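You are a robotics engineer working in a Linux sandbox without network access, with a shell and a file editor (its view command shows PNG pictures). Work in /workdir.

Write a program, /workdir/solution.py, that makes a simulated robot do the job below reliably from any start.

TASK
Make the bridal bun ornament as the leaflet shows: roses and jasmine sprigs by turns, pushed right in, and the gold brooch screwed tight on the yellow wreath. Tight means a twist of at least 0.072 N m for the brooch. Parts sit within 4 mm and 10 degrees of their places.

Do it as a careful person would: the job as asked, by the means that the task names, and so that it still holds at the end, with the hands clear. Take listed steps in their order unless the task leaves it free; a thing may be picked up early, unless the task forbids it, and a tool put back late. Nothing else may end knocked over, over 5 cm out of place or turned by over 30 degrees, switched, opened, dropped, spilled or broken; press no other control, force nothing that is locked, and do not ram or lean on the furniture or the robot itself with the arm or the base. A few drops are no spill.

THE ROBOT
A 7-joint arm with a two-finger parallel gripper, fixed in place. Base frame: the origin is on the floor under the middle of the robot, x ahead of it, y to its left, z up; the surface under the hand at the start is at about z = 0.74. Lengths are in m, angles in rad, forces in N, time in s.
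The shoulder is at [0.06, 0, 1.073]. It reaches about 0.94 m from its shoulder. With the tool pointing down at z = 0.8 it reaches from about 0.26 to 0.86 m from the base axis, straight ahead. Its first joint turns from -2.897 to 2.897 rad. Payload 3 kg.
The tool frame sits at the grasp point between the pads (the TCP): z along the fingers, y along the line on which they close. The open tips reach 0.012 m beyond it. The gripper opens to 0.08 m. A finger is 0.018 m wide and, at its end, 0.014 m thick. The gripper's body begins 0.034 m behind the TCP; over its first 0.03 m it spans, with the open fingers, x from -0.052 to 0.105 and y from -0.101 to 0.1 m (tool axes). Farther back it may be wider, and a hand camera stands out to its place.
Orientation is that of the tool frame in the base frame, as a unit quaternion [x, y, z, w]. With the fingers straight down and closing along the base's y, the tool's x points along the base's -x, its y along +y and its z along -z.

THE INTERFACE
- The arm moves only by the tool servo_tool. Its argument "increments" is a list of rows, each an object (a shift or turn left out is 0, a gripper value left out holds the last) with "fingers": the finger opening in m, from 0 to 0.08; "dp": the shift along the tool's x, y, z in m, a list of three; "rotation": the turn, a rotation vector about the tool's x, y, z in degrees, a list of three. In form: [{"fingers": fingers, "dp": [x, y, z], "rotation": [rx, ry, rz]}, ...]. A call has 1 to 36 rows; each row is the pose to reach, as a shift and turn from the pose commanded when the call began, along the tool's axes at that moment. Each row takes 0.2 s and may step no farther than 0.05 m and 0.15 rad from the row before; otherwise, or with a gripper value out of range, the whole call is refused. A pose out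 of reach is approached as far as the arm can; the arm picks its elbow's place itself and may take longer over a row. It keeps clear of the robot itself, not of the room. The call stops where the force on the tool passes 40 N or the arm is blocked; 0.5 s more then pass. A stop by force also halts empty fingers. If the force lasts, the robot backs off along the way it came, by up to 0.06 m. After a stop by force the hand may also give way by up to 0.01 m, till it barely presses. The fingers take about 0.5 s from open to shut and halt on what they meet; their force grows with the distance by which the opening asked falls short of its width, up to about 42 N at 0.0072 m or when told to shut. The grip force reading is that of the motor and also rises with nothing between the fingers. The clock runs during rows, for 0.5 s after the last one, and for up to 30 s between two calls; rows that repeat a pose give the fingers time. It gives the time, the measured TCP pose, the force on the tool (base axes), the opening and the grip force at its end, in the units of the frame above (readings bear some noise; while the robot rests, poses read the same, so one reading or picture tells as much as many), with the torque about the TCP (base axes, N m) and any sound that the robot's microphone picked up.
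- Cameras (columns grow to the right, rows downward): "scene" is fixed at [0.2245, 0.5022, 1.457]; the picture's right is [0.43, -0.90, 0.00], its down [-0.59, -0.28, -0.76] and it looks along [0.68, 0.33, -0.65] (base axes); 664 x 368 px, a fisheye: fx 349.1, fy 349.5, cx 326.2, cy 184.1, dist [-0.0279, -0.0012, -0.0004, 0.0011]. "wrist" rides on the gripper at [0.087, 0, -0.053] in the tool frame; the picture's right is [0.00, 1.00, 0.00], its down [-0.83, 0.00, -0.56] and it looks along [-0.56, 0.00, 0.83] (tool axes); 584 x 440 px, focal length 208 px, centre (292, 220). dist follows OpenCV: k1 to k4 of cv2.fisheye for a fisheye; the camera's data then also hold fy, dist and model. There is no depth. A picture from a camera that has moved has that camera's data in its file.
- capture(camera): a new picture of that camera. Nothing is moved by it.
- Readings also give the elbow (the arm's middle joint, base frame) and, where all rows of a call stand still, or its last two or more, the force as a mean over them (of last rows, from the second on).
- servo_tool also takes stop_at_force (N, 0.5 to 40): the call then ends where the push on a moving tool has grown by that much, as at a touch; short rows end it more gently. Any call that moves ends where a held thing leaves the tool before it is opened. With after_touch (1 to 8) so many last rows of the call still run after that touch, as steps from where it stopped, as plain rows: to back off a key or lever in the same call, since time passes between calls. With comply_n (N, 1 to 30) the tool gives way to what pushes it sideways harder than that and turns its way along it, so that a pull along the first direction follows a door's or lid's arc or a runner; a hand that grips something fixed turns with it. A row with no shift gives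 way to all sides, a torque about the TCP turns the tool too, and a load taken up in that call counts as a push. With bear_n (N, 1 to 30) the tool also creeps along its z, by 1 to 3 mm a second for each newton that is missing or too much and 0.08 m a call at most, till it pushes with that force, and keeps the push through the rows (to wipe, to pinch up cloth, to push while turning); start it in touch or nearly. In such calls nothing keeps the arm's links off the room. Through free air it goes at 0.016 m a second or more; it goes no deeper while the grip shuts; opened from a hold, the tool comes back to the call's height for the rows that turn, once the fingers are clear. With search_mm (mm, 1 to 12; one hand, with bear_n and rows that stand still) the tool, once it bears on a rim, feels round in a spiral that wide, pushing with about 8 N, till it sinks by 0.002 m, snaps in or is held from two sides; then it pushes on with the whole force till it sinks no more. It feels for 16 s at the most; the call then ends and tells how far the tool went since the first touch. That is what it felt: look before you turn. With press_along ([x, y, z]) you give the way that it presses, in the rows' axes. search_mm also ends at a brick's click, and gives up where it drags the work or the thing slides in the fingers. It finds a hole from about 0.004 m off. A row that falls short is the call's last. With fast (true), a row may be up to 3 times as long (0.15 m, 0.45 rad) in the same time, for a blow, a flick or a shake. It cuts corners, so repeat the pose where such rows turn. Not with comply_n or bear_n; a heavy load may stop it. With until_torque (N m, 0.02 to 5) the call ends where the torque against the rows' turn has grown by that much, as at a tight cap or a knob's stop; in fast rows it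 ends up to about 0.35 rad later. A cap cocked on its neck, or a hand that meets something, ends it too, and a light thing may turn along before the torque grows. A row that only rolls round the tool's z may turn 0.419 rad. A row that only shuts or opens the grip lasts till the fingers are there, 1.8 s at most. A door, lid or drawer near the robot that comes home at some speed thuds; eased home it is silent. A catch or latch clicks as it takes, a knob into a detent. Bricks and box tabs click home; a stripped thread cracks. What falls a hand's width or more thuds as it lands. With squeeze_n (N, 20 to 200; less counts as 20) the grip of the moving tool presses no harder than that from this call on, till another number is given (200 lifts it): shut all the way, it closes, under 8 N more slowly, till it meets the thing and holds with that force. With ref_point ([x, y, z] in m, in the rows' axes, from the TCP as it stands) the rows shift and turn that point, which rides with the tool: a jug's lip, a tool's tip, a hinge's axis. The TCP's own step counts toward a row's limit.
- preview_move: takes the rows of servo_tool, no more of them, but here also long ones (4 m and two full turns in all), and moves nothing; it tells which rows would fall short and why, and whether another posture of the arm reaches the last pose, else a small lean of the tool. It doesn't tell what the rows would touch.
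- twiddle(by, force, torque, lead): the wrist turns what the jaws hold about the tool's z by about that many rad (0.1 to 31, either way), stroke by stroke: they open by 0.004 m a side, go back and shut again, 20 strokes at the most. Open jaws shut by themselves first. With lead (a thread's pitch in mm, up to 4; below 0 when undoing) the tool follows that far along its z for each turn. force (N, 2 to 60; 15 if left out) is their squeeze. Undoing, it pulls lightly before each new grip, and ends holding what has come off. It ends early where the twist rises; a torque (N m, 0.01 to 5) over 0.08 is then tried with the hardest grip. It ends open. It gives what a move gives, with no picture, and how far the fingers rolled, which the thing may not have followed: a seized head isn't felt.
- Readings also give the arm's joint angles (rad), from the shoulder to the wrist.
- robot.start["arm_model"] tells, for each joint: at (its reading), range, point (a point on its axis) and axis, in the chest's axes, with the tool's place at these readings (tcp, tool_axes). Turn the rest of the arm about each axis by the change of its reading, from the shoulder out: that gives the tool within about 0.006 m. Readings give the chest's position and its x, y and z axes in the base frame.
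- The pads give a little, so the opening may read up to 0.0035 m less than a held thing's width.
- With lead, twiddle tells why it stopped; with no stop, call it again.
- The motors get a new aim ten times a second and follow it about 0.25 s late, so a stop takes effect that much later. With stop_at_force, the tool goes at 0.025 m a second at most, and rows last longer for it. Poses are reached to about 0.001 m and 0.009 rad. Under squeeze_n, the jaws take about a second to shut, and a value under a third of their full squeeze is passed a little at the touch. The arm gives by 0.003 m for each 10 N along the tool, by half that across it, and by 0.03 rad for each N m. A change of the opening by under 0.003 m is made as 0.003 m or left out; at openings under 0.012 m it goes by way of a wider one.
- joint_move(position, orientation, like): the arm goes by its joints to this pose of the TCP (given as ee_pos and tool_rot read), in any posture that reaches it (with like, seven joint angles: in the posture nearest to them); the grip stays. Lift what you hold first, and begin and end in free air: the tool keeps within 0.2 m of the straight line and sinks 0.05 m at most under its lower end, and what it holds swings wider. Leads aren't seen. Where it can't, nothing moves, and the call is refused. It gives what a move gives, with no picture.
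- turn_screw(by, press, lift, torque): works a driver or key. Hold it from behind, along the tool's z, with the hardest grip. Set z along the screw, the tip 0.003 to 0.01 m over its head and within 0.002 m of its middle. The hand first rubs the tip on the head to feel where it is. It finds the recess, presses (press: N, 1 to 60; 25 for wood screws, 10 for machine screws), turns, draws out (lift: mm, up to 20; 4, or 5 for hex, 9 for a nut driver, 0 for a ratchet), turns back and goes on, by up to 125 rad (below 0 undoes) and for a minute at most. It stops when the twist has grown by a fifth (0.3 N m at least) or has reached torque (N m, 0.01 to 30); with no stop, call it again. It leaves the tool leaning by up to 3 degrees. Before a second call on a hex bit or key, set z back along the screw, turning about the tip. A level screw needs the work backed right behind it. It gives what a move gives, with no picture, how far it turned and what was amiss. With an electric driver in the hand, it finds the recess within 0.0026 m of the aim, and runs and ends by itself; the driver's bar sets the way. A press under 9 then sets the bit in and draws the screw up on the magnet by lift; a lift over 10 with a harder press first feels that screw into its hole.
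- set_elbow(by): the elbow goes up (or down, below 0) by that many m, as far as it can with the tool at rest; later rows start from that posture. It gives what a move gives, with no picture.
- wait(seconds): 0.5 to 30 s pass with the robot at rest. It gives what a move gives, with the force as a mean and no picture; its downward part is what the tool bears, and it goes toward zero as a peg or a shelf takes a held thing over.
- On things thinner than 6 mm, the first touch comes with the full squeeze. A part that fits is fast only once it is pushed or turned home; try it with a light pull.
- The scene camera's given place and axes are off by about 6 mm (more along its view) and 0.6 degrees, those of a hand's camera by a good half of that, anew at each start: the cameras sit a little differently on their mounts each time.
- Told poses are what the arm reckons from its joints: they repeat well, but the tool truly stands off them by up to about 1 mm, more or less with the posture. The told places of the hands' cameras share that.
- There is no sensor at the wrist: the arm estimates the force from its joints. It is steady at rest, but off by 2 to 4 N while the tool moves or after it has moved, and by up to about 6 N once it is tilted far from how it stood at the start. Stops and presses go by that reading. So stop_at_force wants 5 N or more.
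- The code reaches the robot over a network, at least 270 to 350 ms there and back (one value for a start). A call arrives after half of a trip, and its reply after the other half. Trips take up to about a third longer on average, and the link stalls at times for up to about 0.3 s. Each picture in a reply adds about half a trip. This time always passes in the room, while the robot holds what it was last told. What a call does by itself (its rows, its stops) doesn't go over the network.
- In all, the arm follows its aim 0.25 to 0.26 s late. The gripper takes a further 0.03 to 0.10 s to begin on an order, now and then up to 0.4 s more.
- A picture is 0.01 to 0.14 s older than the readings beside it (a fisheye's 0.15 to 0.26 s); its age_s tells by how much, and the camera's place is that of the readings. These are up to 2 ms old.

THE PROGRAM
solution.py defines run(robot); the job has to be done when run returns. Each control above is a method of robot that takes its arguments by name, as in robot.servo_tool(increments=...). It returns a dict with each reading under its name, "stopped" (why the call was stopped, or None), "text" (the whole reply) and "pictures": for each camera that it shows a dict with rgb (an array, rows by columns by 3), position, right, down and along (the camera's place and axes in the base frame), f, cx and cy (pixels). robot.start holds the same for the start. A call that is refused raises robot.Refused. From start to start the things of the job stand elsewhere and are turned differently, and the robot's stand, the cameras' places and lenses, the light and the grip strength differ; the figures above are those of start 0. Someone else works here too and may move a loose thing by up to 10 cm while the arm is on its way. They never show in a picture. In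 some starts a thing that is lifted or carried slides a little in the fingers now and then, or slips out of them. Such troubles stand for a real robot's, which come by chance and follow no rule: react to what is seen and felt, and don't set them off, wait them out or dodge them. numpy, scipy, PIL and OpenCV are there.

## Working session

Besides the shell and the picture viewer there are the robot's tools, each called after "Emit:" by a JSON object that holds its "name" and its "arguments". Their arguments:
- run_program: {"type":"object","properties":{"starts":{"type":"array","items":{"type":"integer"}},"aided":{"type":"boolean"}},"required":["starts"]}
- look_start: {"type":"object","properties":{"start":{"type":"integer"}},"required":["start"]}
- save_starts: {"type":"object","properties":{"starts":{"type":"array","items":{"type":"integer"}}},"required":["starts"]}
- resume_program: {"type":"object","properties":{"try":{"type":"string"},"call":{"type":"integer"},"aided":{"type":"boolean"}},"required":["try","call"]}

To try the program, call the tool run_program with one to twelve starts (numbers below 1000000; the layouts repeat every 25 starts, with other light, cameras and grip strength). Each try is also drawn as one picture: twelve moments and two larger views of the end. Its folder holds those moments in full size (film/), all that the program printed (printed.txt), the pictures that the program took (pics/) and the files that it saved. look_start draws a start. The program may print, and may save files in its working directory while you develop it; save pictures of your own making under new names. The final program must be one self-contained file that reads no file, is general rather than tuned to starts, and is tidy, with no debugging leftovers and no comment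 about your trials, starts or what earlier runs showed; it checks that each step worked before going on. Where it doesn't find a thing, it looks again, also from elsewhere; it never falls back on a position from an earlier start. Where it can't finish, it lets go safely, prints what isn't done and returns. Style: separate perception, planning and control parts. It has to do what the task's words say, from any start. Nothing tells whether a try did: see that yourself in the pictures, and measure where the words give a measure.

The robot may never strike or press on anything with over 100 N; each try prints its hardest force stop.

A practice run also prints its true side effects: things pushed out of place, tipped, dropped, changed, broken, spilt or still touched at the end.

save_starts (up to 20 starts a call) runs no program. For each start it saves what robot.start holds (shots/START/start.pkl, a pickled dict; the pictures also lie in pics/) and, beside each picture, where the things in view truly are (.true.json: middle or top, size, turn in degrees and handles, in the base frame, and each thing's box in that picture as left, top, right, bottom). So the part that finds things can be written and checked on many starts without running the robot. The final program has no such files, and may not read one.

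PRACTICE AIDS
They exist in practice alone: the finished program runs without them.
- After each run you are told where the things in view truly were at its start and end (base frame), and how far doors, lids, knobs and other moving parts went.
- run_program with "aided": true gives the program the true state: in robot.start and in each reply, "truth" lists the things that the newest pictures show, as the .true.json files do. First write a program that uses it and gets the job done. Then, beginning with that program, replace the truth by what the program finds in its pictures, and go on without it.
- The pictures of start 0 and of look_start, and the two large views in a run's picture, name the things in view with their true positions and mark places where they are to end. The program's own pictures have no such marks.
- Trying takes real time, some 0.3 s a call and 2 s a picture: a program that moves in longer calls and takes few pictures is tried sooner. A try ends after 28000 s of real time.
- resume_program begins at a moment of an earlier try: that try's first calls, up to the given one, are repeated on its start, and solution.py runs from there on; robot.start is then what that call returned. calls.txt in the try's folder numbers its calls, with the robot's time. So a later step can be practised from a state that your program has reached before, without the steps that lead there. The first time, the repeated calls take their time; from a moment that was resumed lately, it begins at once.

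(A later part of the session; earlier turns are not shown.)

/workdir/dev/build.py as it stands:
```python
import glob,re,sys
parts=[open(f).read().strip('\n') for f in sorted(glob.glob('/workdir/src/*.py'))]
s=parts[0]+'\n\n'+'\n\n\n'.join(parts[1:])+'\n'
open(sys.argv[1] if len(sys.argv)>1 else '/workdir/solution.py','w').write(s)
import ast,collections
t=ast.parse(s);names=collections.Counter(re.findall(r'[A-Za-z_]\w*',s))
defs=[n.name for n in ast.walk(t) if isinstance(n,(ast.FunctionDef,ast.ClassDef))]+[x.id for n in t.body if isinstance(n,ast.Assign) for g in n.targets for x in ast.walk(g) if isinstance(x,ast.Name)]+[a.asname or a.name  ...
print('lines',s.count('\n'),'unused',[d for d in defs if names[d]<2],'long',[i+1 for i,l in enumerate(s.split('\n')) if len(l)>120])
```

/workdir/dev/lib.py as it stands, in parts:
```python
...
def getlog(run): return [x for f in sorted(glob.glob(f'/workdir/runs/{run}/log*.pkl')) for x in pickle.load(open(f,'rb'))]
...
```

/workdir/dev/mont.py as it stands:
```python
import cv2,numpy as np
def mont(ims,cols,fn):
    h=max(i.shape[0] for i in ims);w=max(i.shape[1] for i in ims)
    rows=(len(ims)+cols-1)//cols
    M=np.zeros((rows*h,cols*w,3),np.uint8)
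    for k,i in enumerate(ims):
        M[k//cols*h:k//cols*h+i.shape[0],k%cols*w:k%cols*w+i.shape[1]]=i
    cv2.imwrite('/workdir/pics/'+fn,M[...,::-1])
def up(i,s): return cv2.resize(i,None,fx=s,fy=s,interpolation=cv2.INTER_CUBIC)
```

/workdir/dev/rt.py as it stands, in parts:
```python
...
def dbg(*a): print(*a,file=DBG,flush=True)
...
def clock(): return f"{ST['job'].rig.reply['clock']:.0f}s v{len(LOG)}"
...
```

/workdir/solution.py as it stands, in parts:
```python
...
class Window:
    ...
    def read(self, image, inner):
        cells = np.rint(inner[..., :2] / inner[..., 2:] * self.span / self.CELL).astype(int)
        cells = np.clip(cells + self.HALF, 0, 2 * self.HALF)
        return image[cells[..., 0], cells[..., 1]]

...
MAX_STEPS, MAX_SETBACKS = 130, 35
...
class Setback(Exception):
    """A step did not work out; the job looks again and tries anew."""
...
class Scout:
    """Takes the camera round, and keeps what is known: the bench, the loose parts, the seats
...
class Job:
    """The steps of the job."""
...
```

```bash
cd /workdir && cat dev/rt.py && cat dev/s31.py && cat src/30_rig.py
```

```text
# runtime dev helpers: loads src, logs views and calls
exec(open('/workdir/dev/lib.py').read())
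import traceback
LOG=[];DBG=open('dbg.txt','w');T0=time.time();ST={}
def dbg(*a): print(*a,file=DBG,flush=True)
def mm(v,d=1): return str(np.round(np.array(v)*1000,d).tolist() if d else np.round(np.array(v)*1000).astype(int).tolist()).replace(' ','')
def caller(skip=('follow','slide','travel','go_to','look','_v','set_fingers','_note','call','<listcomp>','feel_to','_feel','close_ups')):
    f=sys._getframe(1)
    while f.f_code.co_name in skip: f=f.f_back
    return f.f_code.co_name
def truth_err(p,truth,R=np.eye(3)):
    if not truth or not any(p.kind in t['name'] for t in truth): return ''
    e,dt,tt=match(p,truth);return f'TRUE err {mm(e@R/1000)} dtilt {dt:.0f} ({tt})'
def _v(self):
    reply=self.robot.capture(camera='wrist')
    v=View(reply['pictures']['wrist'],self.camera,self.pose,self.opening)
    J=ST.get('job');B=J and J.scout.bench
    o={'pictures':{'wrist':reply['pictures']['wrist']},'truth':reply.get('truth'),'last':{k:x for k,x in self.reply.items() if k not in('truth','pictures')},'held':self.held and (self.held.kind,self.held.centre,self.held.axis),
       'bun':B and B.bun,'board':B and B.board,'taken':J and dict(J.scout.taken),'loose':J and [(p.kind,p.centre,p.axis) for p in J.scout.loose]}
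    v.n=len(LOG);v.truth=reply.get('truth');LOG.append((caller(),o))
    dbg('  view',v.n,caller())
    return v
Rig.view=_v
_n=Rig.note
def _note(self,r):
    _n(self,r);self.reply=r
    extra=[l for l in r.get('text','').split('\n') if l.split(':')[0] not in r and l.strip()] if hasattr(self,'began') else ''
    self.began=1;aim=getattr(self,'aim',None);e=''
    if aim is not None: d=np.linalg.inv(self.pose)@aim;e=f'err {mm(d[:3,3])} {np.degrees(norm(rotvec_of(d[:3,:3]))):.1f}'
    dbg(f"  {r['clock']:.1f} {caller()} w{self.opening*1000:.1f}/{self.squeeze} F{mm(np.array(r['force'])/1000,0)} {e}",(r.get('stopped') or '')[:90],r.get('sound',''),r.get('fingers rolled',''),extra or '')
Rig.note=_note
_fo=Rig.follow
def follow(self,poses,*a,**k):
    self.aim=poses[-1]
    try: return _fo(self,poses,*a,**k)
    finally: self.aim=None
Rig.follow=follow
def gname(g):
    h=getattr(g,'held',g)
    return 'a%.0f'%np.degrees(np.arctan2(-h.axis[0],-h.axis[2]))+('k%.0f'%np.degrees(np.arcsin(-h.axis[1])) if abs(h.axis[1])>.02 else '')+'d%.0f'%(h.centre[2]*1000)
def clock(): return f"{ST['job'].rig.reply['clock']:.0f}s v{len(LOG)}"
_go=Job.go_to
def go_to(self,options,*a):
    p=_go(self,options,*a);B=self.scout.bench;tilt=round(np.degrees(angle_between(p.part.axis,UP)));lean=round(np.degrees(angle_between(p.pose[:3,2],-UP)))
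    if isinstance(p,Pick): dbg(clock(),'TAKE',p.part.kind,mm(local(B.board,p.part.centre),0),'tilt',tilt,gname(p.grip),f'c{p.cost:.1f} lean {lean}',truth_err(p.part,LOG[-1][1]['truth']))
    else: dbg(clock(),caller(('go_to',)).upper(),p.seat if p.seat is not None else mm(local(B.board,p.part.centre),0),'tilt',tilt,f'c{p.cost:.1f} lean {lean} back {norm(p.back)*1000:.0f}')
    return p
Job.go_to=go_to
_gl=glimpse;_fp=fit_pin
def fit_pin(*a,**k):
    r=_fp(*a,**k);ST.setdefault('fit',[]).append(r);return r
_sb=slide_between
def slide_between(a,b,h,*o):
    r=_sb(a,b,h,*o);dbg(' slide',b.n,r if r is None else mm(r),truth_err(h.moved(b.tool),b.truth,b.tool[:3,:3]));return r
def glimpse(view,bench,part,others):
    r=_gl(view,bench,part,others);s='';q=r
    if part.kind in PIN_KINDS: f=ST['fit'][-1];q=f[0];s='%.2f %.2f'%f[1:3]
    T=np.linalg.inv(view.tool)
    if q: s+=f' d{mm((q.centre-part.centre)@view.tool[:3,:3])} {gname(part.moved(T))}>{gname(q.moved(T))}'
    dbg(' glimpse',view.n,'held' if isinstance(view,PinchedView) else 'hover','ok' if r else 'NONE',s,truth_err(part,view.truth,view.tool[:3,:3]))
    return r
_pb=Scout.place_bun
def place_bun(self,views,guess):
    r=_pb(self,views,guess);d=np.linalg.inv(guess)@self.bench.bun
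    dbg(' bun',len(views),r and (mm(d[:3,3]),round(float(np.degrees(np.arctan2(d[1,0],d[0,0]))),1)),bun_err(self.bench.bun,views),ST.pop('fb',''));return r
def bun_err(b,views):
    t=[t for v in views for t in v.truth or [] if 'pad' in t['name']]
    return f"E{mm(b[:2,3]-t[-1]['centre'][:2])}{(np.degrees(np.arctan2(b[1,0],b[0,0]))-t[-1]['yaw']+90)%180-90:.1f}" if t and b is not None else 'none'
_fb=fit_blooms
def fit_blooms(views,*a):
    r=_fb(views,*a);ST['fb']='blooms '+bun_err(r,views);return r
Scout.place_bun=place_bun
_cs=Scout.check_seats
def check_seats(self,*a):
    was=set(self.taken);r=_cs(self,*a)
    dbg(clock(),'SEATS',' '.join(f'{k}:{v*1000:.1f}'+('~%.1f'%(norm(self.aside[k])*1000) if norm(self.aside.get(k,0*UP))>.002 else '') for k,v in self.taken.items()),'GONE %s'%(was-set(self.taken)) if was-set(self.taken) else '')
    return r
Scout.check_seats=check_seats
_tw=Rig.twist
def twist(self):
    r=_tw(self);ST.setdefault('tw',[]).append('%.2f'%r);return r
Rig.twist=twist
_st=Job.screw_tight
def screw_tight(self):
    _st(self);dbg(clock(),'TWISTS',*ST.pop('tw',[]))
Job.screw_tight=screw_tight
_sv=Scout.survey
def survey(self):
    _sv(self);dbg(clock(),'SURVEY missing',self.missing())
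Scout.survey=survey
def _si(self,*a): dbg(clock(),'SETBACK',*a)
Setback.__init__=_si
def save(scout):
    for k in range(0,len(LOG),40): pickle.dump(LOG[k:k+40],open(f'log{k//40:02d}.pkl','wb'))
    if scout.bench: pickle.dump(({k:v for k,v in vars(scout.bench).items() if k!='fixtures'},[dict(kind=p.kind,centre=p.centre,axis=p.axis) for p in scout.loose],vars(scout.rig.camera),{k:v for k,v in scout.rig.robot.start.items() if k!='pictures'}),open('world.pkl','wb'))
_ji=Job.__init__
def _init(self,robot): _ji(self,robot);ST['job']=self
Job.__init__=_init
_run=run;MAX_SETBACKS=14;MAX_STEPS=75
def run(robot):
    try: _run(robot)
    finally:
        j=ST['job'];save(j.scout);dbg(clock(),'END real',round(time.time()-T0),'cpu',round(time.process_time()),'taken',len(j.scout.taken),'tight',j.tight)
def resumed(robot,run,view):
    w=pickle.load(open(f'/workdir/runs/{run}/world.pkl','rb'));o=getlog(run)[view][1]
    for k,v in w[3].items(): robot.start.setdefault(k,v)
    j=Job(robot);s=j.scout;s.bench=Bench(**{**w[0],'bun':o['bun'],'board':o['board']});s.loose=[Part(*p) for p in o['loose']];s.taken=dict.fromkeys(o['taken'],0.) if isinstance(o['taken'],set) else o['taken'];s.calibrated=True;vars(j.rig.camera).update(w[2])
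    return j
def go_on(robot,run,view):
    j=resumed(robot,run,view)
    try: j.work();j.leave()
    finally: save(j.scout);dbg(clock(),'END real',round(time.time()-T0),'cpu',round(time.process_time()),'taken',len(j.scout.taken),'tight',j.tight)
exec(open('/workdir/dev/rt.py').read())
def run(robot):
    j=Job(robot);s=j.scout;rig=j.rig
    s.map_bench()
    rng=np.random.default_rng(int(abs(robot.start['joint angles'][0])*1e4)+int(time.time()))
    V={'G':[[46]],'G ':[[46]],'G  ':[[46]],'I':[[58,54,50,46]],'I ':[[58,54,50,46]]}
    out=open('res.txt','w')
    for rep in range(14):
        try:
            if s.missing(): s.survey()
            w=[p for p in s.loose if p.kind=='wreath'][0]
            w=s.inspect(w)
            picks=sorted(square_picks(rig.arm,s.obstacles(w),w),key=lambda p:p.cost)
            picks=[p for p in picks if gname(p.grip) in('a-30d4','a-20d4') and p.opening>0.065][:40]
            pick=j.go_to([picks[k] for k in rng.permutation(len(picks))[:3]]);j.tried=[]
            for v in rng.permutation(list(V)):
                rig.slide(pick.pose,0.006)
                tr=[]
                def note(c): tr.append(f"{c}{rig.opening*1000:.1f}/{rig.squeeze}"+('!' if rig.stopped else ''))
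                for rows in V[v]:
                    rig.call('servo_tool',increments=[{'fingers':x/1000} for x in rows]);note('s')
                    for _ in range(8):
                        b=rig.opening,rig.squeeze,rig.stopped
                        rig.call('wait',seconds=1.0);note('w')
                        if not b[2] and abs(b[0]-rig.opening)<0.0004 and abs(b[1]-rig.squeeze)<1.2: break
                up=pick.way()[0]
                for _ in range(3):
                    steps=np.linalg.inv(rig.pose)@line(rig.pose,up,0.008)
                    rig.call('servo_tool',increments=[{'dp':x[:3,3].tolist()} for x in steps]);note('t')
                    if not rig.stopped: break
                ok=rig.feels_hold();note('f')
                print(v,'ok' if ok else 'FAIL',gname(pick.grip),*tr,file=out,flush=True)
                if ok: rig.slide(pick.pose,0.006)
                rig.set_fingers(0.07)
                if not ok: break
            rig.slide(pick.way()[0])
        except Setback as e: print('setback',e)
    out.close()


# =============================================================================
# Control
# =============================================================================

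MAX_ROWS = 34
TOUCH, HOLDING_FORCE = 6.0, 0.5

# The job gives up after so many steps, setbacks or fresh starts; it starts afresh after so many setbacks in a row.
MAX_STEPS, MAX_SETBACKS, MAX_FRESH_STARTS, MAX_STALLED = 130, 35, 5, 5

# A grip is steady once its opening (m) and its force (N) vary by less than this.
STEADY_GRIP = (0.0006, 1.5)

# A part counts as right home under this height. Till then it is pressed, each time with more force
# (N) and aiming farther beyond its home (m).
RIGHT_HOME, PRESSES = 0.0018, ((11.0, 0.001), (14.0, 0.002), (19.0, 0.002), (26.0, 0.003))

# The brooch runs freely for this angle (rad) at a pitch of 1 mm. From there on it is turned under a press (N)
# that holds the bun still, till so many twists in a row come up to this torque (N m) within a short angle.
FREE_RUN, BEARING, FIRM_TWISTS, TIGHT, SHORT_TWIST = 35.0, 9.0, 4, 0.22, 0.3


class Setback(Exception):
    """A step did not work out; the job looks again and tries anew."""


class Rig:
    """The robot's moves and readings, and how it holds what it holds."""

    def __init__(self, robot):
        self.robot, self.arm, self.camera = robot, Arm(robot.start), Camera()
        self.grip = None
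        self.note(robot.start)

    @property
    def held(self):
        return self.grip and self.grip.held

    def note(self, reply):
        self.pose = frame(Rotation.from_quat(reply["tool_rot"]).as_matrix(), reply["ee_pos"])
        self.joints, self.force = np.array(reply["joint angles"]), np.array(reply["force"])
        self.opening, self.squeeze = float(reply["grip_width"]), float(reply["grip_force"])
        self.stopped = reply.get("stopped") or ""

    def call(self, control, **arguments):
        try:
            self.note(getattr(self.robot, control)(**arguments))
        except self.robot.Refused as refusal:
            raise Setback(f"{control} was refused: {refusal}") from refusal

    def view(self):
        return View(self.robot.capture(camera="wrist")["pictures"]["wrist"], self.camera, self.pose, self.opening)

    def apart(self, poses):
        """How far the tool is from each pose, a turn of 0.1 rad counting as 0.01 m."""
        steps = np.linalg.inv(self.pose) @ poses
        return np.maximum(norm(steps[..., :3, 3]), 0.1 * norm(rotvec_of(steps[..., :3, :3])))

    def follow(self, poses, fingers=None, **options):
        """Runs the poses as rows; tells whether it got through without a stop. A light grip
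        can read as lost when it isn't, so that stop is looked into before it counts."""
        for _ in range(len(poses) + 4):
            steps = np.linalg.inv(self.pose) @ poses[:MAX_ROWS]
            steps = np.concatenate([line(np.eye(4), steps[0], 0.048), steps[1:]])
            rows = [{"dp": step[:3, 3].tolist(),
                     "rotation": np.degrees(rotvec_of(step[:3, :3])).tolist(),
                     **({} if fingers is None else {"fingers": float(fingers)})} for step in steps]
            self.call("servo_tool", increments=rows, **options)
            if "left the tool" in self.stopped:
                self.check_hold()
                poses = poses[min(self.apart(poses[:MAX_ROWS]).argmin() + 1, len(poses) - 1):]
            elif self.stopped or self.apart(poses[:MAX_ROWS][-1]) > 0.015:
                return False
            elif len(poses) <= MAX_ROWS:
                return True
            else:
                poses = poses[MAX_ROWS:]
        return False

    def slide(self, pose, step=0.008, **options):
        """Goes straight to a pose, by `step` a row."""
        return self.follow(line(self.pose, pose, step), **options)

    def feel_to(self, pose, step=0.0025):
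        """Goes slowly to a pose and tells how far short of it the hand met something. The force
        reading wanders, so a stop counts only if it comes again at the same place."""
        short = np.inf
        while not self.slide(pose, step, stop_at_force=TOUCH):
            back = self.pose[:3, 3] - pose[:3, 3]
            short, before = norm(back), short
            if short < 0.002 or short > before - 0.002:
                return short
            self.slide(shifted(self.pose, 0.003 * unit(back)))
        return 0.0

    def push_to(self, pose, force):
        """Pushes on to a pose, unless that takes more than the given force; as the arm gives, it
        has to aim anew a few times."""
        way, idle = unit(pose[:3, 3] - self.pose[:3, 3]), self.force
        for _ in range(3):
            spare = force - max((idle - self.force) @ way, 0.0)
            if (spare < 0 or not self.slide(pose, 0.002, stop_at_force=max(spare, TOUCH))
                    or (pose - self.pose)[:3, 3] @ way < 0.001):
                return

    def set_fingers(self, opening):
        self.call("servo_tool", increments=[{"fingers": float(opening)}])

    def ready_fingers(self, opening, obstacles):
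        """Sets the empty fingers without brushing anything."""
        pose = finger_room(obstacles, self.pose, (self.opening, opening))
        if self.apart(pose) > 0.001:
            self.slide(pose)
        self.set_fingers(opening)

    def feels_hold(self):
        """Whether the fingers press on something; on a soft part they go slack for moments."""
        for _ in range(3):
            if self.squeeze > HOLDING_FORCE:
                break
            self.call("wait", seconds=0.5)
        return self.squeeze > HOLDING_FORCE

    def let_settle(self):
        """Waits till the fingers have stopped bouncing on a springy part."""
        readings = [(self.opening, self.squeeze)]
        for _ in range(9):
            self.call("wait", seconds=1.0)
            readings.append((self.opening, self.squeeze))
            if len(readings) > 2 and np.all(np.ptp(readings[-3:], axis=0) < STEADY_GRIP):
                return

    def shut_on(self, grip, failures):
        """Shuts the fingers on a part, anew and a little farther while they stay slack."""
        for pinch in grip.pinches(failures):
            self.set_fingers(pinch)
            if grip.held.kind == "wreath":
                self.let_settle()
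            elif self.stopped:
                self.call("wait", seconds=1.0)
            if self.feels_hold():
                return
            self.set_fingers(grip.opening)
        raise Setback(f"the fingers miss the {grip.held.kind}")

    def check_hold(self):
        """Makes sure, by the grip's force or else by sight, that the part is still held."""
        if self.grip and not (self.feels_hold() or shows_colour(self.pinched(self.view()), self.held.moved(self.pose))):
            kind, self.grip = self.held.kind, None
            raise Setback(f"the {kind} is not in the fingers")

    def roll_left(self):
        return self.arm.high[6] - 0.3 - self.joints[6]

    def twist(self):
        """A pressing twist about the tool's axis, slow at first. Tells after what angle it came
        up hard; infinite if it did not."""
        before, angles = self.joints[6], np.cumsum([0.0] * 3 + [0.04] * 7 + [0.07] * 26)
        rows = [{"rotation": [0.0, 0.0, float(angle)]} for angle in np.degrees(angles[angles < self.roll_left()])]
        self.call("servo_tool", increments=rows, bear_n=BEARING, until_torque=TIGHT)
        return self.joints[6] - before if "torque" in self.stopped else np.inf

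    def ease_off(self, opening):
        """Ends a press, then opens the fingers."""
        self.call("servo_tool", increments=[{}] * 5, bear_n=1.0)
        self.set_fingers(opening)

    def wind_back(self, spot):
        """Rolls the upright tool back over a spot till it has room for a whole twist."""
        back = max(3.0 - self.roll_left(), 0.0)
        angles = np.linspace(0.0, back, 2 + int(back / 0.13))
        self.follow(frame(turn(np.outer(angles, UP)) @ self.pose[:3, :3], spot))

    def pinched(self, view):
        return PinchedView(view, min(self.opening / self.grip.width, 1.0))

    def raise_elbow(self):
        """Brings the elbow back up if it has drifted to the side."""
        best, _ = self.arm.postures(self.pose[None])
        heights = self.arm.chain(np.array([best[0], self.joints]))[1][:, 3, 2]
        if heights[0] - heights[1] > 0.015:
            self.call("set_elbow", by=float(heights[0] - heights[1]))

    def travel(self, goals, obstacles, opening=None):
        """Goes through free air to the first of the goals that there is a way to, and tells
        which that is. A goal is a series of poses: the arm stops at the first one, in a
        posture from which it can go on to the others."""
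        self.raise_elbow()
        widest = self.opening if opening is None else max(opening, self.opening)
        for index, goal in enumerate(goals[:10]):
            route = plan_route(self.arm, self.joints, self.pose, goal[0], obstacles, widest, self.held)
            if route is not None and track(self.arm, route[1], goal, obstacles) is not None:
                if not self.follow(route[0], opening):
                    raise Setback("the arm was held up on its way")
                return index
        raise Setback("there is no free way")
```

```bash
cd /workdir && cat > dev/s32.py <<'E'
exec(open('/workdir/dev/rt.py').read())
MAX_SETBACKS=30;MAX_STEPS=130
_mb=Scout.map_bench
def map_bench(self):
    _mb(self); e=self.bench.edges; self.bench=replace(self.bench,edges=(e[0],0.34,e[2]))
Scout.map_bench=map_bench
_rm=Scout.remap
def remap(self):
    _rm(self); dbg(clock(),'REMAP',self.bench.edges,len(self.bench.clutter)); print('remapped')
Scout.remap=remap
_fit=Job.fit
def fit(self,seats):
    n=len(self.scout.taken)
    if n in (8,11) and not ST.get(n):
        ST[n]=1; self.stalled=5; raise Setback('test')
    _fit(self,seats)
Job.fit=fit
E
echo "exec(open('/workdir/dev/s32.py').read())" > solution.py; grep -n "edges" src/*.py | head -30
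```

```text
src/03_const.py:48:# and the round edges on the wreath's top: (radius, colour weights that make the inside the brighter).
src/10_view.py:200:        edges = peak @ radii / peak.sum(1)
src/10_view.py:205:            fit = np.linalg.lstsq(design[good], edges[good], rcond=None)[0]
src/10_view.py:206:            good = (fall.max(1) > 0.6) & (np.abs(design @ fit - edges) < limit)
src/12_scene.py:37:    edges in the board's frame, the frame at the middle of the leaflet's foot, and the spots
src/12_scene.py:41:    edges: tuple = (-0.45, 0.45, -0.2)
src/12_scene.py:63:        free = (x > self.edges[0] + inset) & (x < self.edges[1] - inset) & (y > self.edges[2] + inset)
src/12_scene.py:143:    """Maps the table's edges, the leaflet and whatever else lies on the table."""
src/12_scene.py:398:    """How the edges in a view bear on a pin's pose, for each piece of its outline that shows:
src/12_scene.py:420:    """Fits a pin's outline to the edges in the views, within `reaches` (mm) of it. `leash` says
src/22_route.py:12:    """The hand's boxes, all but the fingers with some room to spare, and points on their edges."""
src/22_route.py:67:    left, right, _ = bench.edges
```

Emit:
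{"name": "run_program", "arguments": {"starts": [173,168], "aided": true}}

```text
start 173: the program ran to its end; ended at 1643 s after 714 calls; force stops 0; side effects: none; picture: runs/077_start173/film.png
truly, at the start (base frame, m): rose pin middle [0.302, 0.494, 0.765], turned -43.0 degrees; jasmine sprig middle [0.432, 0.484, 0.78], turned -5.0 degrees; rose pin middle [0.221, 0.573, 0.765], turned -143.0 degrees; jasmine sprig middle [0.296, 0.765, 0.765], turned -176.0 degrees; rose pin middle [0.254, 0.512, 0.765], turned 149.0 degrees; jasmine sprig middle [0.236, 0.779, 0.765], turned -134.0 degrees; rose pin middle [0.615, 0.453, 0.765], turned -51.0 degrees; jasmine sprig middle [0.34, 0.351, 0.764], turned -89.0 degrees; rose pin middle [0.334, 0.722, 0.761], turned -153.0 degrees; jasmine sprig middle [0.425, 0.376, 0.765], turned 151.0 degrees; crown wreath middle [0.142, 0.774, 0.768], turned -45.0 degrees; brooch middle [0.528, 0.389, 0.771], turned 135.0 degrees
truly, at the end (base frame, m): rose pin middle [0.34, 0.633, 0.81], turned -143.0 degrees; jasmine sprig middle [0.314, 0.622, 0.811], turned -30.0 degrees; rose pin middle [0.298, 0.598, 0.81], turned -66.0 degrees; jasmine sprig middle [0.368, 0.626, 0.811], turned -97.0 degrees; rose pin middle [0.386, 0.604, 0.81], turned 139.0 degrees; jasmine sprig middle [0.3, 0.569, 0.81], turned 28.0 degrees; rose pin middle [0.373, 0.551, 0.81], turned -36.0 degrees; jasmine sprig middle [0.388, 0.576, 0.81], turned 149.0 degrees; rose pin middle [0.319, 0.547, 0.81], turned 1.0 degrees; jasmine sprig middle [0.346, 0.541, 0.81], turned -91.0 degrees; crown wreath middle [0.344, 0.586, 0.821], turned -143.0 degrees; brooch middle [0.343, 0.587, 0.836], turned -30.0 degrees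; bun pad middle [0.343, 0.587, 0.793], turned -50.0 degrees; bun board middle [0.337, 0.58, 0.759], turned -45.0 degrees; bun ornament leaflet middle [0.532, 0.753, 0.873], turned -45.0 degrees
Trying again: there is no free way.
Trying again: there is no free way.
Trying again: there is no free way.
Trying again: there is no free way.
Trying again: there is no free way.
remapped
Trying again: test.
remapped
Trying again: test.
remapped
The ornament is finished.

start 168: the program ran to its end; ended at 1905 s after 742 calls; force stops 1, the hardest at 40 N; side effects: none; picture: runs/077_start168/film.png
truly, at the start (base frame, m): rose pin middle [0.338, 0.384, 0.766], turned 141.0 degrees; jasmine sprig middle [0.467, 0.449, 0.78], turned -5.0 degrees; rose pin middle [0.239, 0.812, 0.765], turned -79.0 degrees; jasmine sprig middle [0.404, 0.668, 0.757], turned 78.0 degrees; rose pin middle [0.324, 0.441, 0.765], turned 58.0 degrees; jasmine sprig middle [0.347, 0.706, 0.765], turned -155.0 degrees; rose pin middle [0.276, 0.46, 0.756], turned -113.0 degrees; jasmine sprig middle [0.39, 0.42, 0.765], turned 124.0 degrees; rose pin middle [0.131, 0.809, 0.766], turned -165.0 degrees; jasmine sprig middle [0.499, 0.33, 0.765], turned 87.0 degrees; crown wreath middle [0.177, 0.739, 0.768], turned -45.0 degrees; brooch middle [0.563, 0.354, 0.771], turned 135.0 degrees; bun pad middle [0.379, 0.552, 0.793], turned -45.0 degrees; bun board middle [0.372, 0.544, 0.759], turned -45.0 degrees
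truly, at the end (base frame, m): rose pin middle [0.414, 0.519, 0.81], turned 87.0 degrees; jasmine sprig middle [0.346, 0.582, 0.81], turned 7.0 degrees; rose pin middle [0.371, 0.596, 0.81], turned -105.0 degrees; jasmine sprig middle [0.425, 0.545, 0.81], turned -84.0 degrees; rose pin middle [0.36, 0.509, 0.81], turned -96.0 degrees; jasmine sprig middle [0.4, 0.593, 0.811], turned -102.0 degrees; rose pin middle [0.334, 0.556, 0.81], turned 48.0 degrees; jasmine sprig middle [0.388, 0.505, 0.81], turned -173.0 degrees; rose pin middle [0.42, 0.573, 0.81], turned -65.0 degrees; jasmine sprig middle [0.339, 0.529, 0.81], turned -7.0 degrees; crown wreath middle [0.38, 0.55, 0.821], turned -113.0 degrees; brooch middle [0.38, 0.551, 0.836], turned 162.0 degrees; bun pad middle [0.38, 0.551, 0.793], turned -43.0 degrees; bun board middle [0.372, 0.545, 0.759], turned -45.0 degrees; bun ornament leaflet middle [0.578, 0.752, 0.873], turned -43.0 degrees
Trying again: test.
remapped
Trying again: test.
remapped
The ornament is finished.
```

```bash
cd /workdir && grep -n -i -B12 -A8 "force on\|passed 40\|40 N" runs/077_start168/dbg.txt | cut -c1-200 | head -60; grep -E "REMAP|SETBACK|END|SURVEY" runs/077_start168/dbg.txt; grep -n -i "stop" runs/077_start168/calls.txt | head -5 | cut -c1-200
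```

```text
284-  655.7 take w23.8/2.7 F[-1,0,-2] err [20.0,-0.4,-33.8] 0.3 stopped in row 1: the held thing left the tool; the commanded pose is now the measured one   
285-  657.5 take w23.8/2.0 F[0,1,-3] err [0.4,-0.4,0.4] 0.3    
286-  660.8 sight_bun w23.8/2.2 F[-2,0,0] err [-0.2,-0.5,-0.7] 0.5    
287-  view 69 sight_bun
288-  663.1 sight_bun w23.8/2.5 F[-1,2,-1] err [-0.4,0.3,-0.6] 0.3    
289-  view 70 sight_bun
290- bun 2 ('[0.0,0.0,0.1]', -0.0) E[-0.2,0.6]0.0 
291-  667.2 fit w23.8/1.8 F[1,0,0] err [0.4,-0.3,0.0] 0.2    
292-667s v71 FIT 9 tilt 25 c0.7 lean 55 back 42
293-  view 71 sight_held
294- glimpse 71 held ok 0.00 0.92 d[0.9,0.2,-1.8] a60d6>a67d4 TRUE err [0.4,-0.0,0.1] dtilt -0 (25)
295-  670.7 bring_home w23.8/2.3 F[3,0,2] err [-0.3,0.4,0.3] 0.5    
296:  673.2 bring_home w23.5/1.8 F[1,-2,1] err [3.6,0.4,2.0] 0.0 stopped in row 8: the force on the tool changed by as much as was asked; the commanded pos   
297-  674.2 bring_home w23.5/0.9 F[1,0,0] err [-0.1,-0.5,-1.4] 0.2    
298:  676.1 bring_home w23.5/1.3 F[2,-1,1] err [1.8,0.5,1.4] 0.2 stopped in row 4: the force on the tool changed by as much as was asked; the commanded pos   
299-  view 72 bring_home
300- slide 72 3.4 TRUE err [5.2,0.1,-2.3] dtilt 3 (22)
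301-  678.1 let_go w32.5/0.0 F[2,-1,0]     
302-  679.7 let_go w32.5/0.1 F[2,-1,-1] err [0.4,-0.8,0.3] 0.1    
303-  681.1 ready_fingers w32.5/0.1 F[2,-1,0] err [0.2,0.5,-0.8] 0.0    
304-  682.3 ready_fingers w0.0/26.4 F[2,-1,0]     
305-  685.9 finish w0.0/25.7 F[-1,0,1] err [-1.0,-0.1,-0.2] 0.2    
306-686s v73 FINISH [43,-21,73] tilt 25 c1.0 lean 25 back 36
--
538- glimpse 126 held ok 0.00 0.94 d[0.3,0.3,0.9] a35d7>a35d7 TRUE err [-0.6,-1.0,0.1] dtilt 0 (25)
539-  1091.8 bring_home w24.1/2.7 F[0,1,1] err [0.0,0.2,0.3] 0.3    
540-  1094.3 bring_home w23.5/0.8 F[2,0,1] err [-0.1,0.1,-0.5] 0.4    
541-  view 127 bring_home
542- slide 127 4.2 TRUE err [2.6,0.1,4.7] dtilt 0 (25)
543-  1096.4 let_go w31.6/0.0 F[2,0,1]     
544-  1098.0 let_go w31.6/0.1 F[0,1,-1] err [-0.4,0.1,-0.7] 0.0    
545-  1099.2 ready_fingers w31.6/0.1 F[0,2,-1] err [0.5,0.3,0.2] 0.0    
546-  1100.4 ready_fingers w11.6/0.0 F[0,2,-1]     
547-  1103.8 finish w11.6/0.1 F[0,1,0] err [-0.4,-1.1,0.2] 0.2    
548-1104s v128 FINISH [-16,60,73] tilt 25 c2.9 lean 15 back 34
549-  1108.2 push_to w11.9/0.6 F[1,3,7] err [-0.1,1.6,3.9] 0.4    
550:  1109.7 push_to w11.9/0.3 F[0,0,0] err [-0.3,0.8,2.4] 0.4 stopped in row 3: the force on the tool changed by as much as was asked; the commanded pos   
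551-  1111.5 let_go w11.6/0.0 F[1,1,-2] err [0.6,0.7,-0.1] 0.6    
552-  1113.3 sight_bun w79.8/0.1 F[0,0,-2] err [0.2,0.4,-0.7] 0.4    
553-  view 128 sight_bun
554-  1115.6 sight_bun w79.8/0.0 F[-1,2,-1] err [-0.8,-0.0,0.3] 0.4    
555-  view 129 sight_bun
556- bun 2 ('[-0.1,0.0,0.0]', -0.0) E[-0.3,-0.5]-0.0 blooms E[-0.1,-0.0]0.1
557-1116s v130 SEATS 8:0.0 6:-0.5~2.4 4:-0.4 5:0.1 2:-0.4~2.3 9:0.5 0:-0.3~2.1 3:0.2 
558-  1124.3 inspect w79.8/0.1 F[-2,0,-1] err [-0.6,0.7,-0.1] 0.6    
--
874-  1866.0 twist w31.3/17.6 F[0,-3,9]     
875-  1867.8 ease_off w31.3/17.8 F[2,1,2]     
876-  1869.0 ease_off w48.1/0.1 F[2,3,-1]     
877-  1873.3 wind_back w48.1/0.1 F[2,0,0] err [0.7,-0.9,-0.3] 0.3    
878-  1874.5 screw_tight w31.3/18.7 F[1,1,0]     
879-  1877.0 twist w31.3/18.3 F[0,-1,2]  stopped in row 9: the torque grew by the amount asked; the commanded pose is now the measu   
880-  1883.8 twist w31.0/17.3 F[0,0,1]  stopped in row 31: the torque grew by the amount asked; the commanded pose is now the meas   
881-  1885.8 twist w30.7/17.6 F[0,-1,6]  stopped in row 7: the torque grew by the amount asked; the commanded pose is now the measu   
882-  1887.7 twist w30.4/17.2 F[0,2,-1]  stopped in row 6: the torque grew by the amount asked; the commanded pose is now the measu   
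883-  1889.5 twist w30.4/18.4 F[0,0,5]  stopped in row 5: the torque grew by the amount asked; the commanded pose is now the measu   
884-  1891.2 twist w30.4/18.6 F[0,0,3]  stopped in row 5: the torque grew by the amount asked; the commanded pose is now the measu   
885-  1893.0 ease_off w30.4/18.3 F[1,0,3]     
886:  1894.1 ease_off w37.4/0.0 F[1,2,1]  stopped in row 1: the force on the tool passed its limit at 40 N (the readings are from af   
887-1894s v219 TWISTS inf 0.56 0.80 1.11 inf inf inf 0.14 1.43 0.06 0.03 0.01 0.01
67s v15 SURVEY missing 0
727s v83 SURVEY missing 0
1142s v133 SETBACK test
1178s v142 REMAP (np.float64(-0.577500000000002), np.float64(0.5524999999999748), np.float64(-0.1974999999999998)) 23
1242s v158 SURVEY missing 0
1459s v188 SETBACK test
1498s v197 REMAP (np.float64(-0.5775000000000019), np.float64(0.6149999999999737), np.float64(-0.19749999999999965)) 0
1566s v213 SURVEY missing 0
1904s v222 END real 2830 cpu 355 taken 12 tight True
```

```bash
cd /workdir && sed -n 845,900p runs/077_start168/dbg.txt | cut -c1-160; tail -32 runs/077_start168/calls.txt | cut -c1-220; ls runs/077_start168/film; grep -n "HANDLING" -A14 src/24_grasp.py | head -70
```

```text
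 glimpse 218 held ok  d[0.0,0.0,0.0] a-0d2>a-0d2 TRUE err [0.6,-0.0,2.9] dtilt 0 (0)
  1622.2 bring_home w31.3/18.1 F[0,1,2] err [0.1,-0.5,0.3] 0.3    
  1624.5 bring_home w31.3/17.7 F[0,0,3] err [-0.8,0.3,-0.2] 0.4    
  1696.8 run_down w48.1/0.2 F[0,1,0]    16.93 
  1773.0 run_down w48.1/0.1 F[1,2,-1]    13.614 
  1776.2 wind_back w48.1/0.0 F[0,1,-1] err [-0.6,-0.2,0.1] 0.3    
  1777.3 screw_tight w31.3/19.0 F[0,0,-1]     
  1786.9 twist w31.3/18.5 F[-1,0,10]     
  1788.7 ease_off w31.3/18.3 F[0,2,2]     
  1789.9 ease_off w48.1/0.0 F[0,1,-1]     
  1794.3 wind_back w48.1/0.0 F[0,2,-1] err [0.2,-0.4,-0.1] 0.3    
  1795.7 screw_tight w31.0/18.2 F[0,1,-1]     
  1800.5 twist w31.0/18.2 F[0,2,0]  stopped in row 16: the torque grew by the amount asked; the commanded pose is now the meas   
  1806.5 twist w31.0/18.4 F[1,2,1]  stopped in row 20: the torque grew by the amount asked; the commanded pose is now the meas   
  1813.9 twist w31.0/18.4 F[1,2,0]  stopped in row 25: the torque grew by the amount asked; the commanded pose is now the meas   
  1815.7 ease_off w31.0/18.5 F[1,2,0]     
  1816.9 ease_off w48.1/0.1 F[2,2,-1]     
  1822.1 wind_back w48.1/0.0 F[1,3,0] err [-0.1,0.1,-0.2] 0.4    
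  1823.3 screw_tight w31.0/18.2 F[-1,2,0]     
  1831.7 twist w31.0/18.1 F[-3,0,8]     
  1833.4 ease_off w31.0/17.3 F[-1,3,1]     
  1834.6 ease_off w48.1/0.1 F[0,0,0]     
  1839.0 wind_back w48.1/0.0 F[2,2,0] err [0.0,0.8,0.5] 0.2    
  1840.2 screw_tight w31.3/17.8 F[1,3,0]     
  1849.4 twist w31.3/17.8 F[-1,1,8]     
  1851.2 ease_off w31.3/18.0 F[0,4,1]     
  1852.4 ease_off w48.1/0.1 F[1,2,0]     
  1856.8 wind_back w48.1/0.2 F[1,3,0] err [0.0,0.1,0.5] 0.4    
  1858.0 screw_tight w31.3/18.3 F[0,2,1]     
  1866.0 twist w31.3/17.6 F[0,-3,9]     
  1867.8 ease_off w31.3/17.8 F[2,1,2]     
  1869.0 ease_off w48.1/0.1 F[2,3,-1]     
  1873.3 wind_back w48.1/0.1 F[2,0,0] err [0.7,-0.9,-0.3] 0.3    
  1874.5 screw_tight w31.3/18.7 F[1,1,0]     
  1877.0 twist w31.3/18.3 F[0,-1,2]  stopped in row 9: the torque grew by the amount asked; the commanded pose is now the measu   
  1883.8 twist w31.0/17.3 F[0,0,1]  stopped in row 31: the torque grew by the amount asked; the commanded pose is now the meas   
  1885.8 twist w30.7/17.6 F[0,-1,6]  stopped in row 7: the torque grew by the amount asked; the commanded pose is now the measu   
  1887.7 twist w30.4/17.2 F[0,2,-1]  stopped in row 6: the torque grew by the amount asked; the commanded pose is now the measu   
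  1889.5 twist w30.4/18.4 F[0,0,5]  stopped in row 5: the torque grew by the amount asked; the commanded pose is now the measu   
  1891.2 twist w30.4/18.6 F[0,0,3]  stopped in row 5: the torque grew by the amount asked; the commanded pose is now the measu   
  1893.0 ease_off w30.4/18.3 F[1,0,3]     
  1894.1 ease_off w37.4/0.0 F[1,2,1]  stopped in row 1: the force on the tool passed its limit at 40 N (the readings are from af   
1894s v219 TWISTS inf 0.56 0.80 1.11 inf inf inf 0.14 1.43 0.06 0.03 0.01 0.01
  1895.3 let_go w48.4/0.0 F[1,2,1]     
  1897.1 let_go w48.4/0.0 F[0,3,0] err [0.2,-0.3,-0.2] 0.0    
  1898.8 sight_bun w80.0/0.0 F[1,1,-2] err [-0.1,-0.8,0.8] 0.3    
  view 219 sight_bun
  1901.0 sight_bun w80.0/0.0 F[1,2,0] err [-0.3,0.8,-0.5] 0.3    
  view 220 sight_bun
 bun 2 ('[0.3,-0.5,0.0]', 2.7) E[-0.3,-0.1]0.5 blooms E[-1.2,-0.2]0.5
1901s v221 SEATS 8:-0.3 6:0.1 4:-0.7 5:0.4 2:-0.6 9:0.2 0:-0.9~2.1 3:0.4 1:-0.3 7:0.5 wreath:0.0 brooch:-1.6 
  1904.5 overlook w80.0/0.0 F[2,2,-1] err [0.1,-1.1,0.0] 0.3    
  view 221 overlook
1904s v222 END real 2830 cpu 355 taken 12 tight True
711 1823.3 s servo_tool
712 1831.7 s servo_tool
713 1833.4 s servo_tool
714 1834.6 s servo_tool
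715 1839.0 s servo_tool
716 1840.2 s servo_tool
717 1849.4 s servo_tool
718 1851.2 s servo_tool
719 1852.4 s servo_tool
720 1856.8 s servo_tool
721 1858.0 s servo_tool
722 1866.0 s servo_tool
723 1867.8 s servo_tool
724 1869.0 s servo_tool
725 1873.3 s servo_tool
726 1874.5 s servo_tool
727 1877.0 s servo_tool
728 1883.8 s servo_tool
729 1885.8 s servo_tool
730 1887.7 s servo_tool
731 1889.5 s servo_tool
732 1891.2 s servo_tool
733 1893.0 s servo_tool
734 1894.1 s servo_tool
735 1895.3 s servo_tool
736 1897.1 s servo_tool
737 1898.8 s servo_tool
738 1899.0 s capture
739 1901.0 s servo_tool
740 1901.3 s capture
741 1904.5 s servo_tool
742 1904.8 s capture
00_0s.png
01_54s.png
02_121s.png
03_179s.png
04_258s.png
05_450s.png
06_633s.png
07_966s.png
08_1131s.png
09_1332s.png
10_1697s.png
11_1905s.png
74:    how, grips, axis = HANDLING[kind], [], -turn([0.0, slant, 0.0]) @ UP
75-    for depth, shallow in how.depths:
76-        held = Part(kind, depth * UP - how.waist * (UP + axis), axis)
77-        if np.min(held.balls[:, 2] - held.balls[:, 3]) > PALM:
78-            grips += [Grip(held, how.width, how.pinch, opening, shallow + narrow) for opening, narrow in how.openings]
79-    return grips
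80-
81-
82-def square_picks(arm, obstacles, part):
83-    """The square picks of a part that there is room and reach for."""
84-    slants = SLANTS if part.kind in PIN_KINDS or part.axis[2] < UPRIGHT else SLANTS[np.abs(SLANTS) < 0.6]
85-    grips, picks = [grip for slant in slants for grip in grips_of(part.kind, slant)], []
86-    for opening in {grip.opening for grip in grips}:
87-        tries = []
88-        for grip in (grip for grip in grips if grip.opening == opening):
--
136:    how = HANDLING[part.kind]
137-
138-    def costs_of(tries, least):
139-        poses, doubts = makeshift_poses(part, tries)
140-        return 0.15 * doubts + pose_costs(arm, obstacles, poses, (how.openings[-1][0], how.pinch),
141-                                          (least, PICK_ROOM[1]), HOVER * UP)
142-
143-    poses, doubts = makeshift_poses(part, homed_in(MAKESHIFT_BOUNDS[part.kind], costs_of))
144-    picks = []
145-    for opening, narrow in how.openings:
146-        costs = pose_costs(arm, obstacles, poses, (opening, how.pinch), PICK_ROOM, HOVER * UP) + doubts + narrow
147-        picks += [Pick(part, Grip(part.moved(np.linalg.inv(poses[k])), how.width, how.pinch, opening, doubts[k]),
148-                       poses[k], costs[k]) for k in ranked(costs)[:40]]
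149-    return picks
150-
--
157:    ease = ramp(obstacles.hand_gap(poses, HANDLING[part.kind].width + 0.007), -0.006, 0.003) ** 3
158-    reached = np.isfinite(pose_costs(arm, obstacles, poses[ease > 0], (), PICK_ROOM))
159-    return ease[ease > 0] @ reached / len(poses)
160-
161-
162-def nudge_start(part, way):
163-    """Where the fingertip stands before it pushes a part along `way`."""
164:    return part.middle - (HANDLING[part.kind].width / 2 + NUDGE_STANDOFF) * way
165-
166-
167-def roomier_shifts(arm, obstacles, bench, part):
168-    """Free, level shifts that take a part to where it is easier to grip, as (cost, shift). A
169-    pin's stalk swings out of the way."""
170-    here, shifts = roominess(arm, obstacles, part, 0.0), []
171-    body = part.balls[:6] if part.kind in PIN_KINDS else part.balls
172-    for way, length in product(heading(ROLLS) @ bench.leaflet[:3, :3].T, (0.03, 0.055, 0.08)):
173-        trail = body[:, None, :3] + 0.002 * UP + np.outer(np.linspace(0.0, length, 12), way)
174-        gaps = np.min(obstacles.gap(trail) - body[:, 3:], axis=0)
175-        if (gaps.min() > min(gaps[0] - 0.001, -0.002) and obstacles.gap(nudge_start(part, way) + 0.009 * UP) > 0.005
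176-                and bench.is_open(part.middle + length * way, 0.045)):
177-            there = roominess(arm, obstacles, part, length * way)
178-            if there > 1.5 * here:
--
225:    if held.middle[2] > HANDLING[held.kind].trusted:
226-        return False
227-    if held.kind == "brooch":
228-        return z > 0.999 and norm(held.centre[:2]) < 0.0015
229-    return abs(y) < 0.2 and (z > 0.8 and x < 0.05 if held.kind == "wreath" else z > 0.3 and x > -0.25)
230-
231-
232-def sight_costs(obstacles, poses, point):
233-    """What speaks against each pose in that something comes between the camera and a point
234-    of the tool's frame."""
235-    sight = np.linspace(point, CAMERA_ON_TOOL, 30)[3:]
236-    gaps = obstacles.gap(sight @ poses[:, :3, :3].swapaxes(1, 2) + poses[:, None, :3, 3]).min(1)
237-    return np.where(gaps > 0.0, 1.5 * ramp(-gaps, -0.01, 0.0), np.inf)
238-
239-
```

View /workdir/runs/077_start168/film.png

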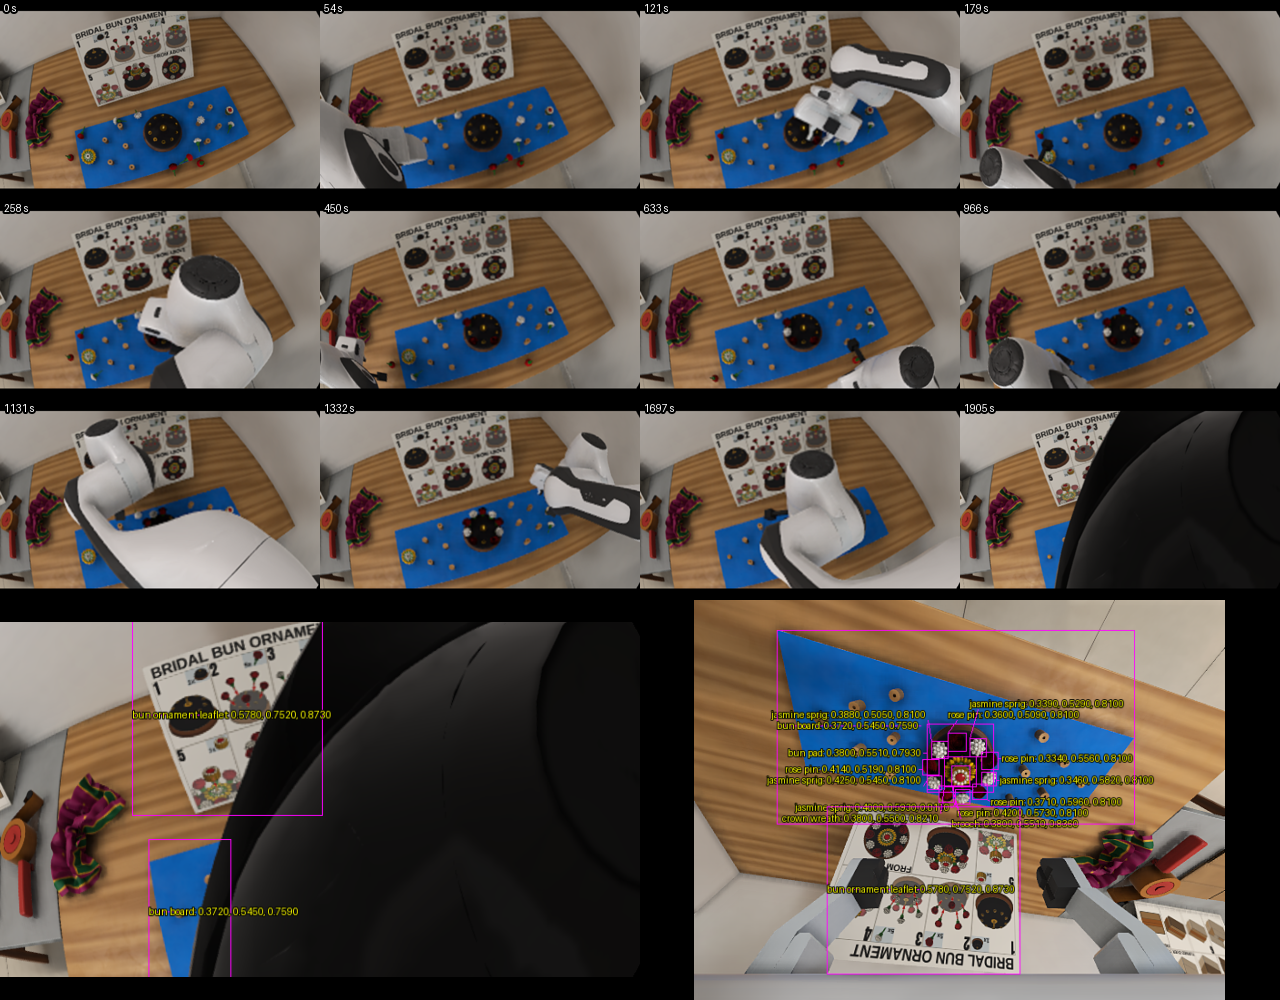

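```bash
cd /workdir && cat > dev/w28.py <<'E'
exec(open('/workdir/dev/lib.py').read())
for run in sys.argv[1:]:
    L=getlog(run);last=None
    for n,(t,o) in enumerate(L):
        for x in o.get('truth') or []:
            if 'ornament leaflet' in x['name']:
                c=(np.round(x['centre'],3).tolist(),x['yaw'])
                if c!=last: print(run,n,t,round(o['last']['clock']),c,'prev seen',globals().get('pn'))
                last=c;pn=n
E
python dev/w28.py 077_start168 077_start173
```

```text
077_start168 1 tour 4 ([0.578, 0.752, 0.873], -43.0) prev seen None
077_start173 1 overlook 4 ([0.532, 0.753, 0.873], -45.0) prev seen 221
```

```bash
cd /workdir && python dev/build.py && cp solution.py sol_v5.py && wc -l solution.py && grep -n "open(\|dbg\|truth" solution.py
```

```text
lines 2621 unused [] long []
2621 solution.py
552:    def is_open(self, points, inset=-0.01):
654:    foreign = (shown("wood") < 0.3) & seen.any(0) & ~on_board & bench.is_open(grid)
703:        plain = (bench.is_open(ground, 0.003) & view.shows(ground)
779:            if self.bench.is_open(point) and all(norm((point - other)[:2]) > 0.016 for _, other in kept):
1707:                and bench.is_open(part.middle + length * way, 0.045)):
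```

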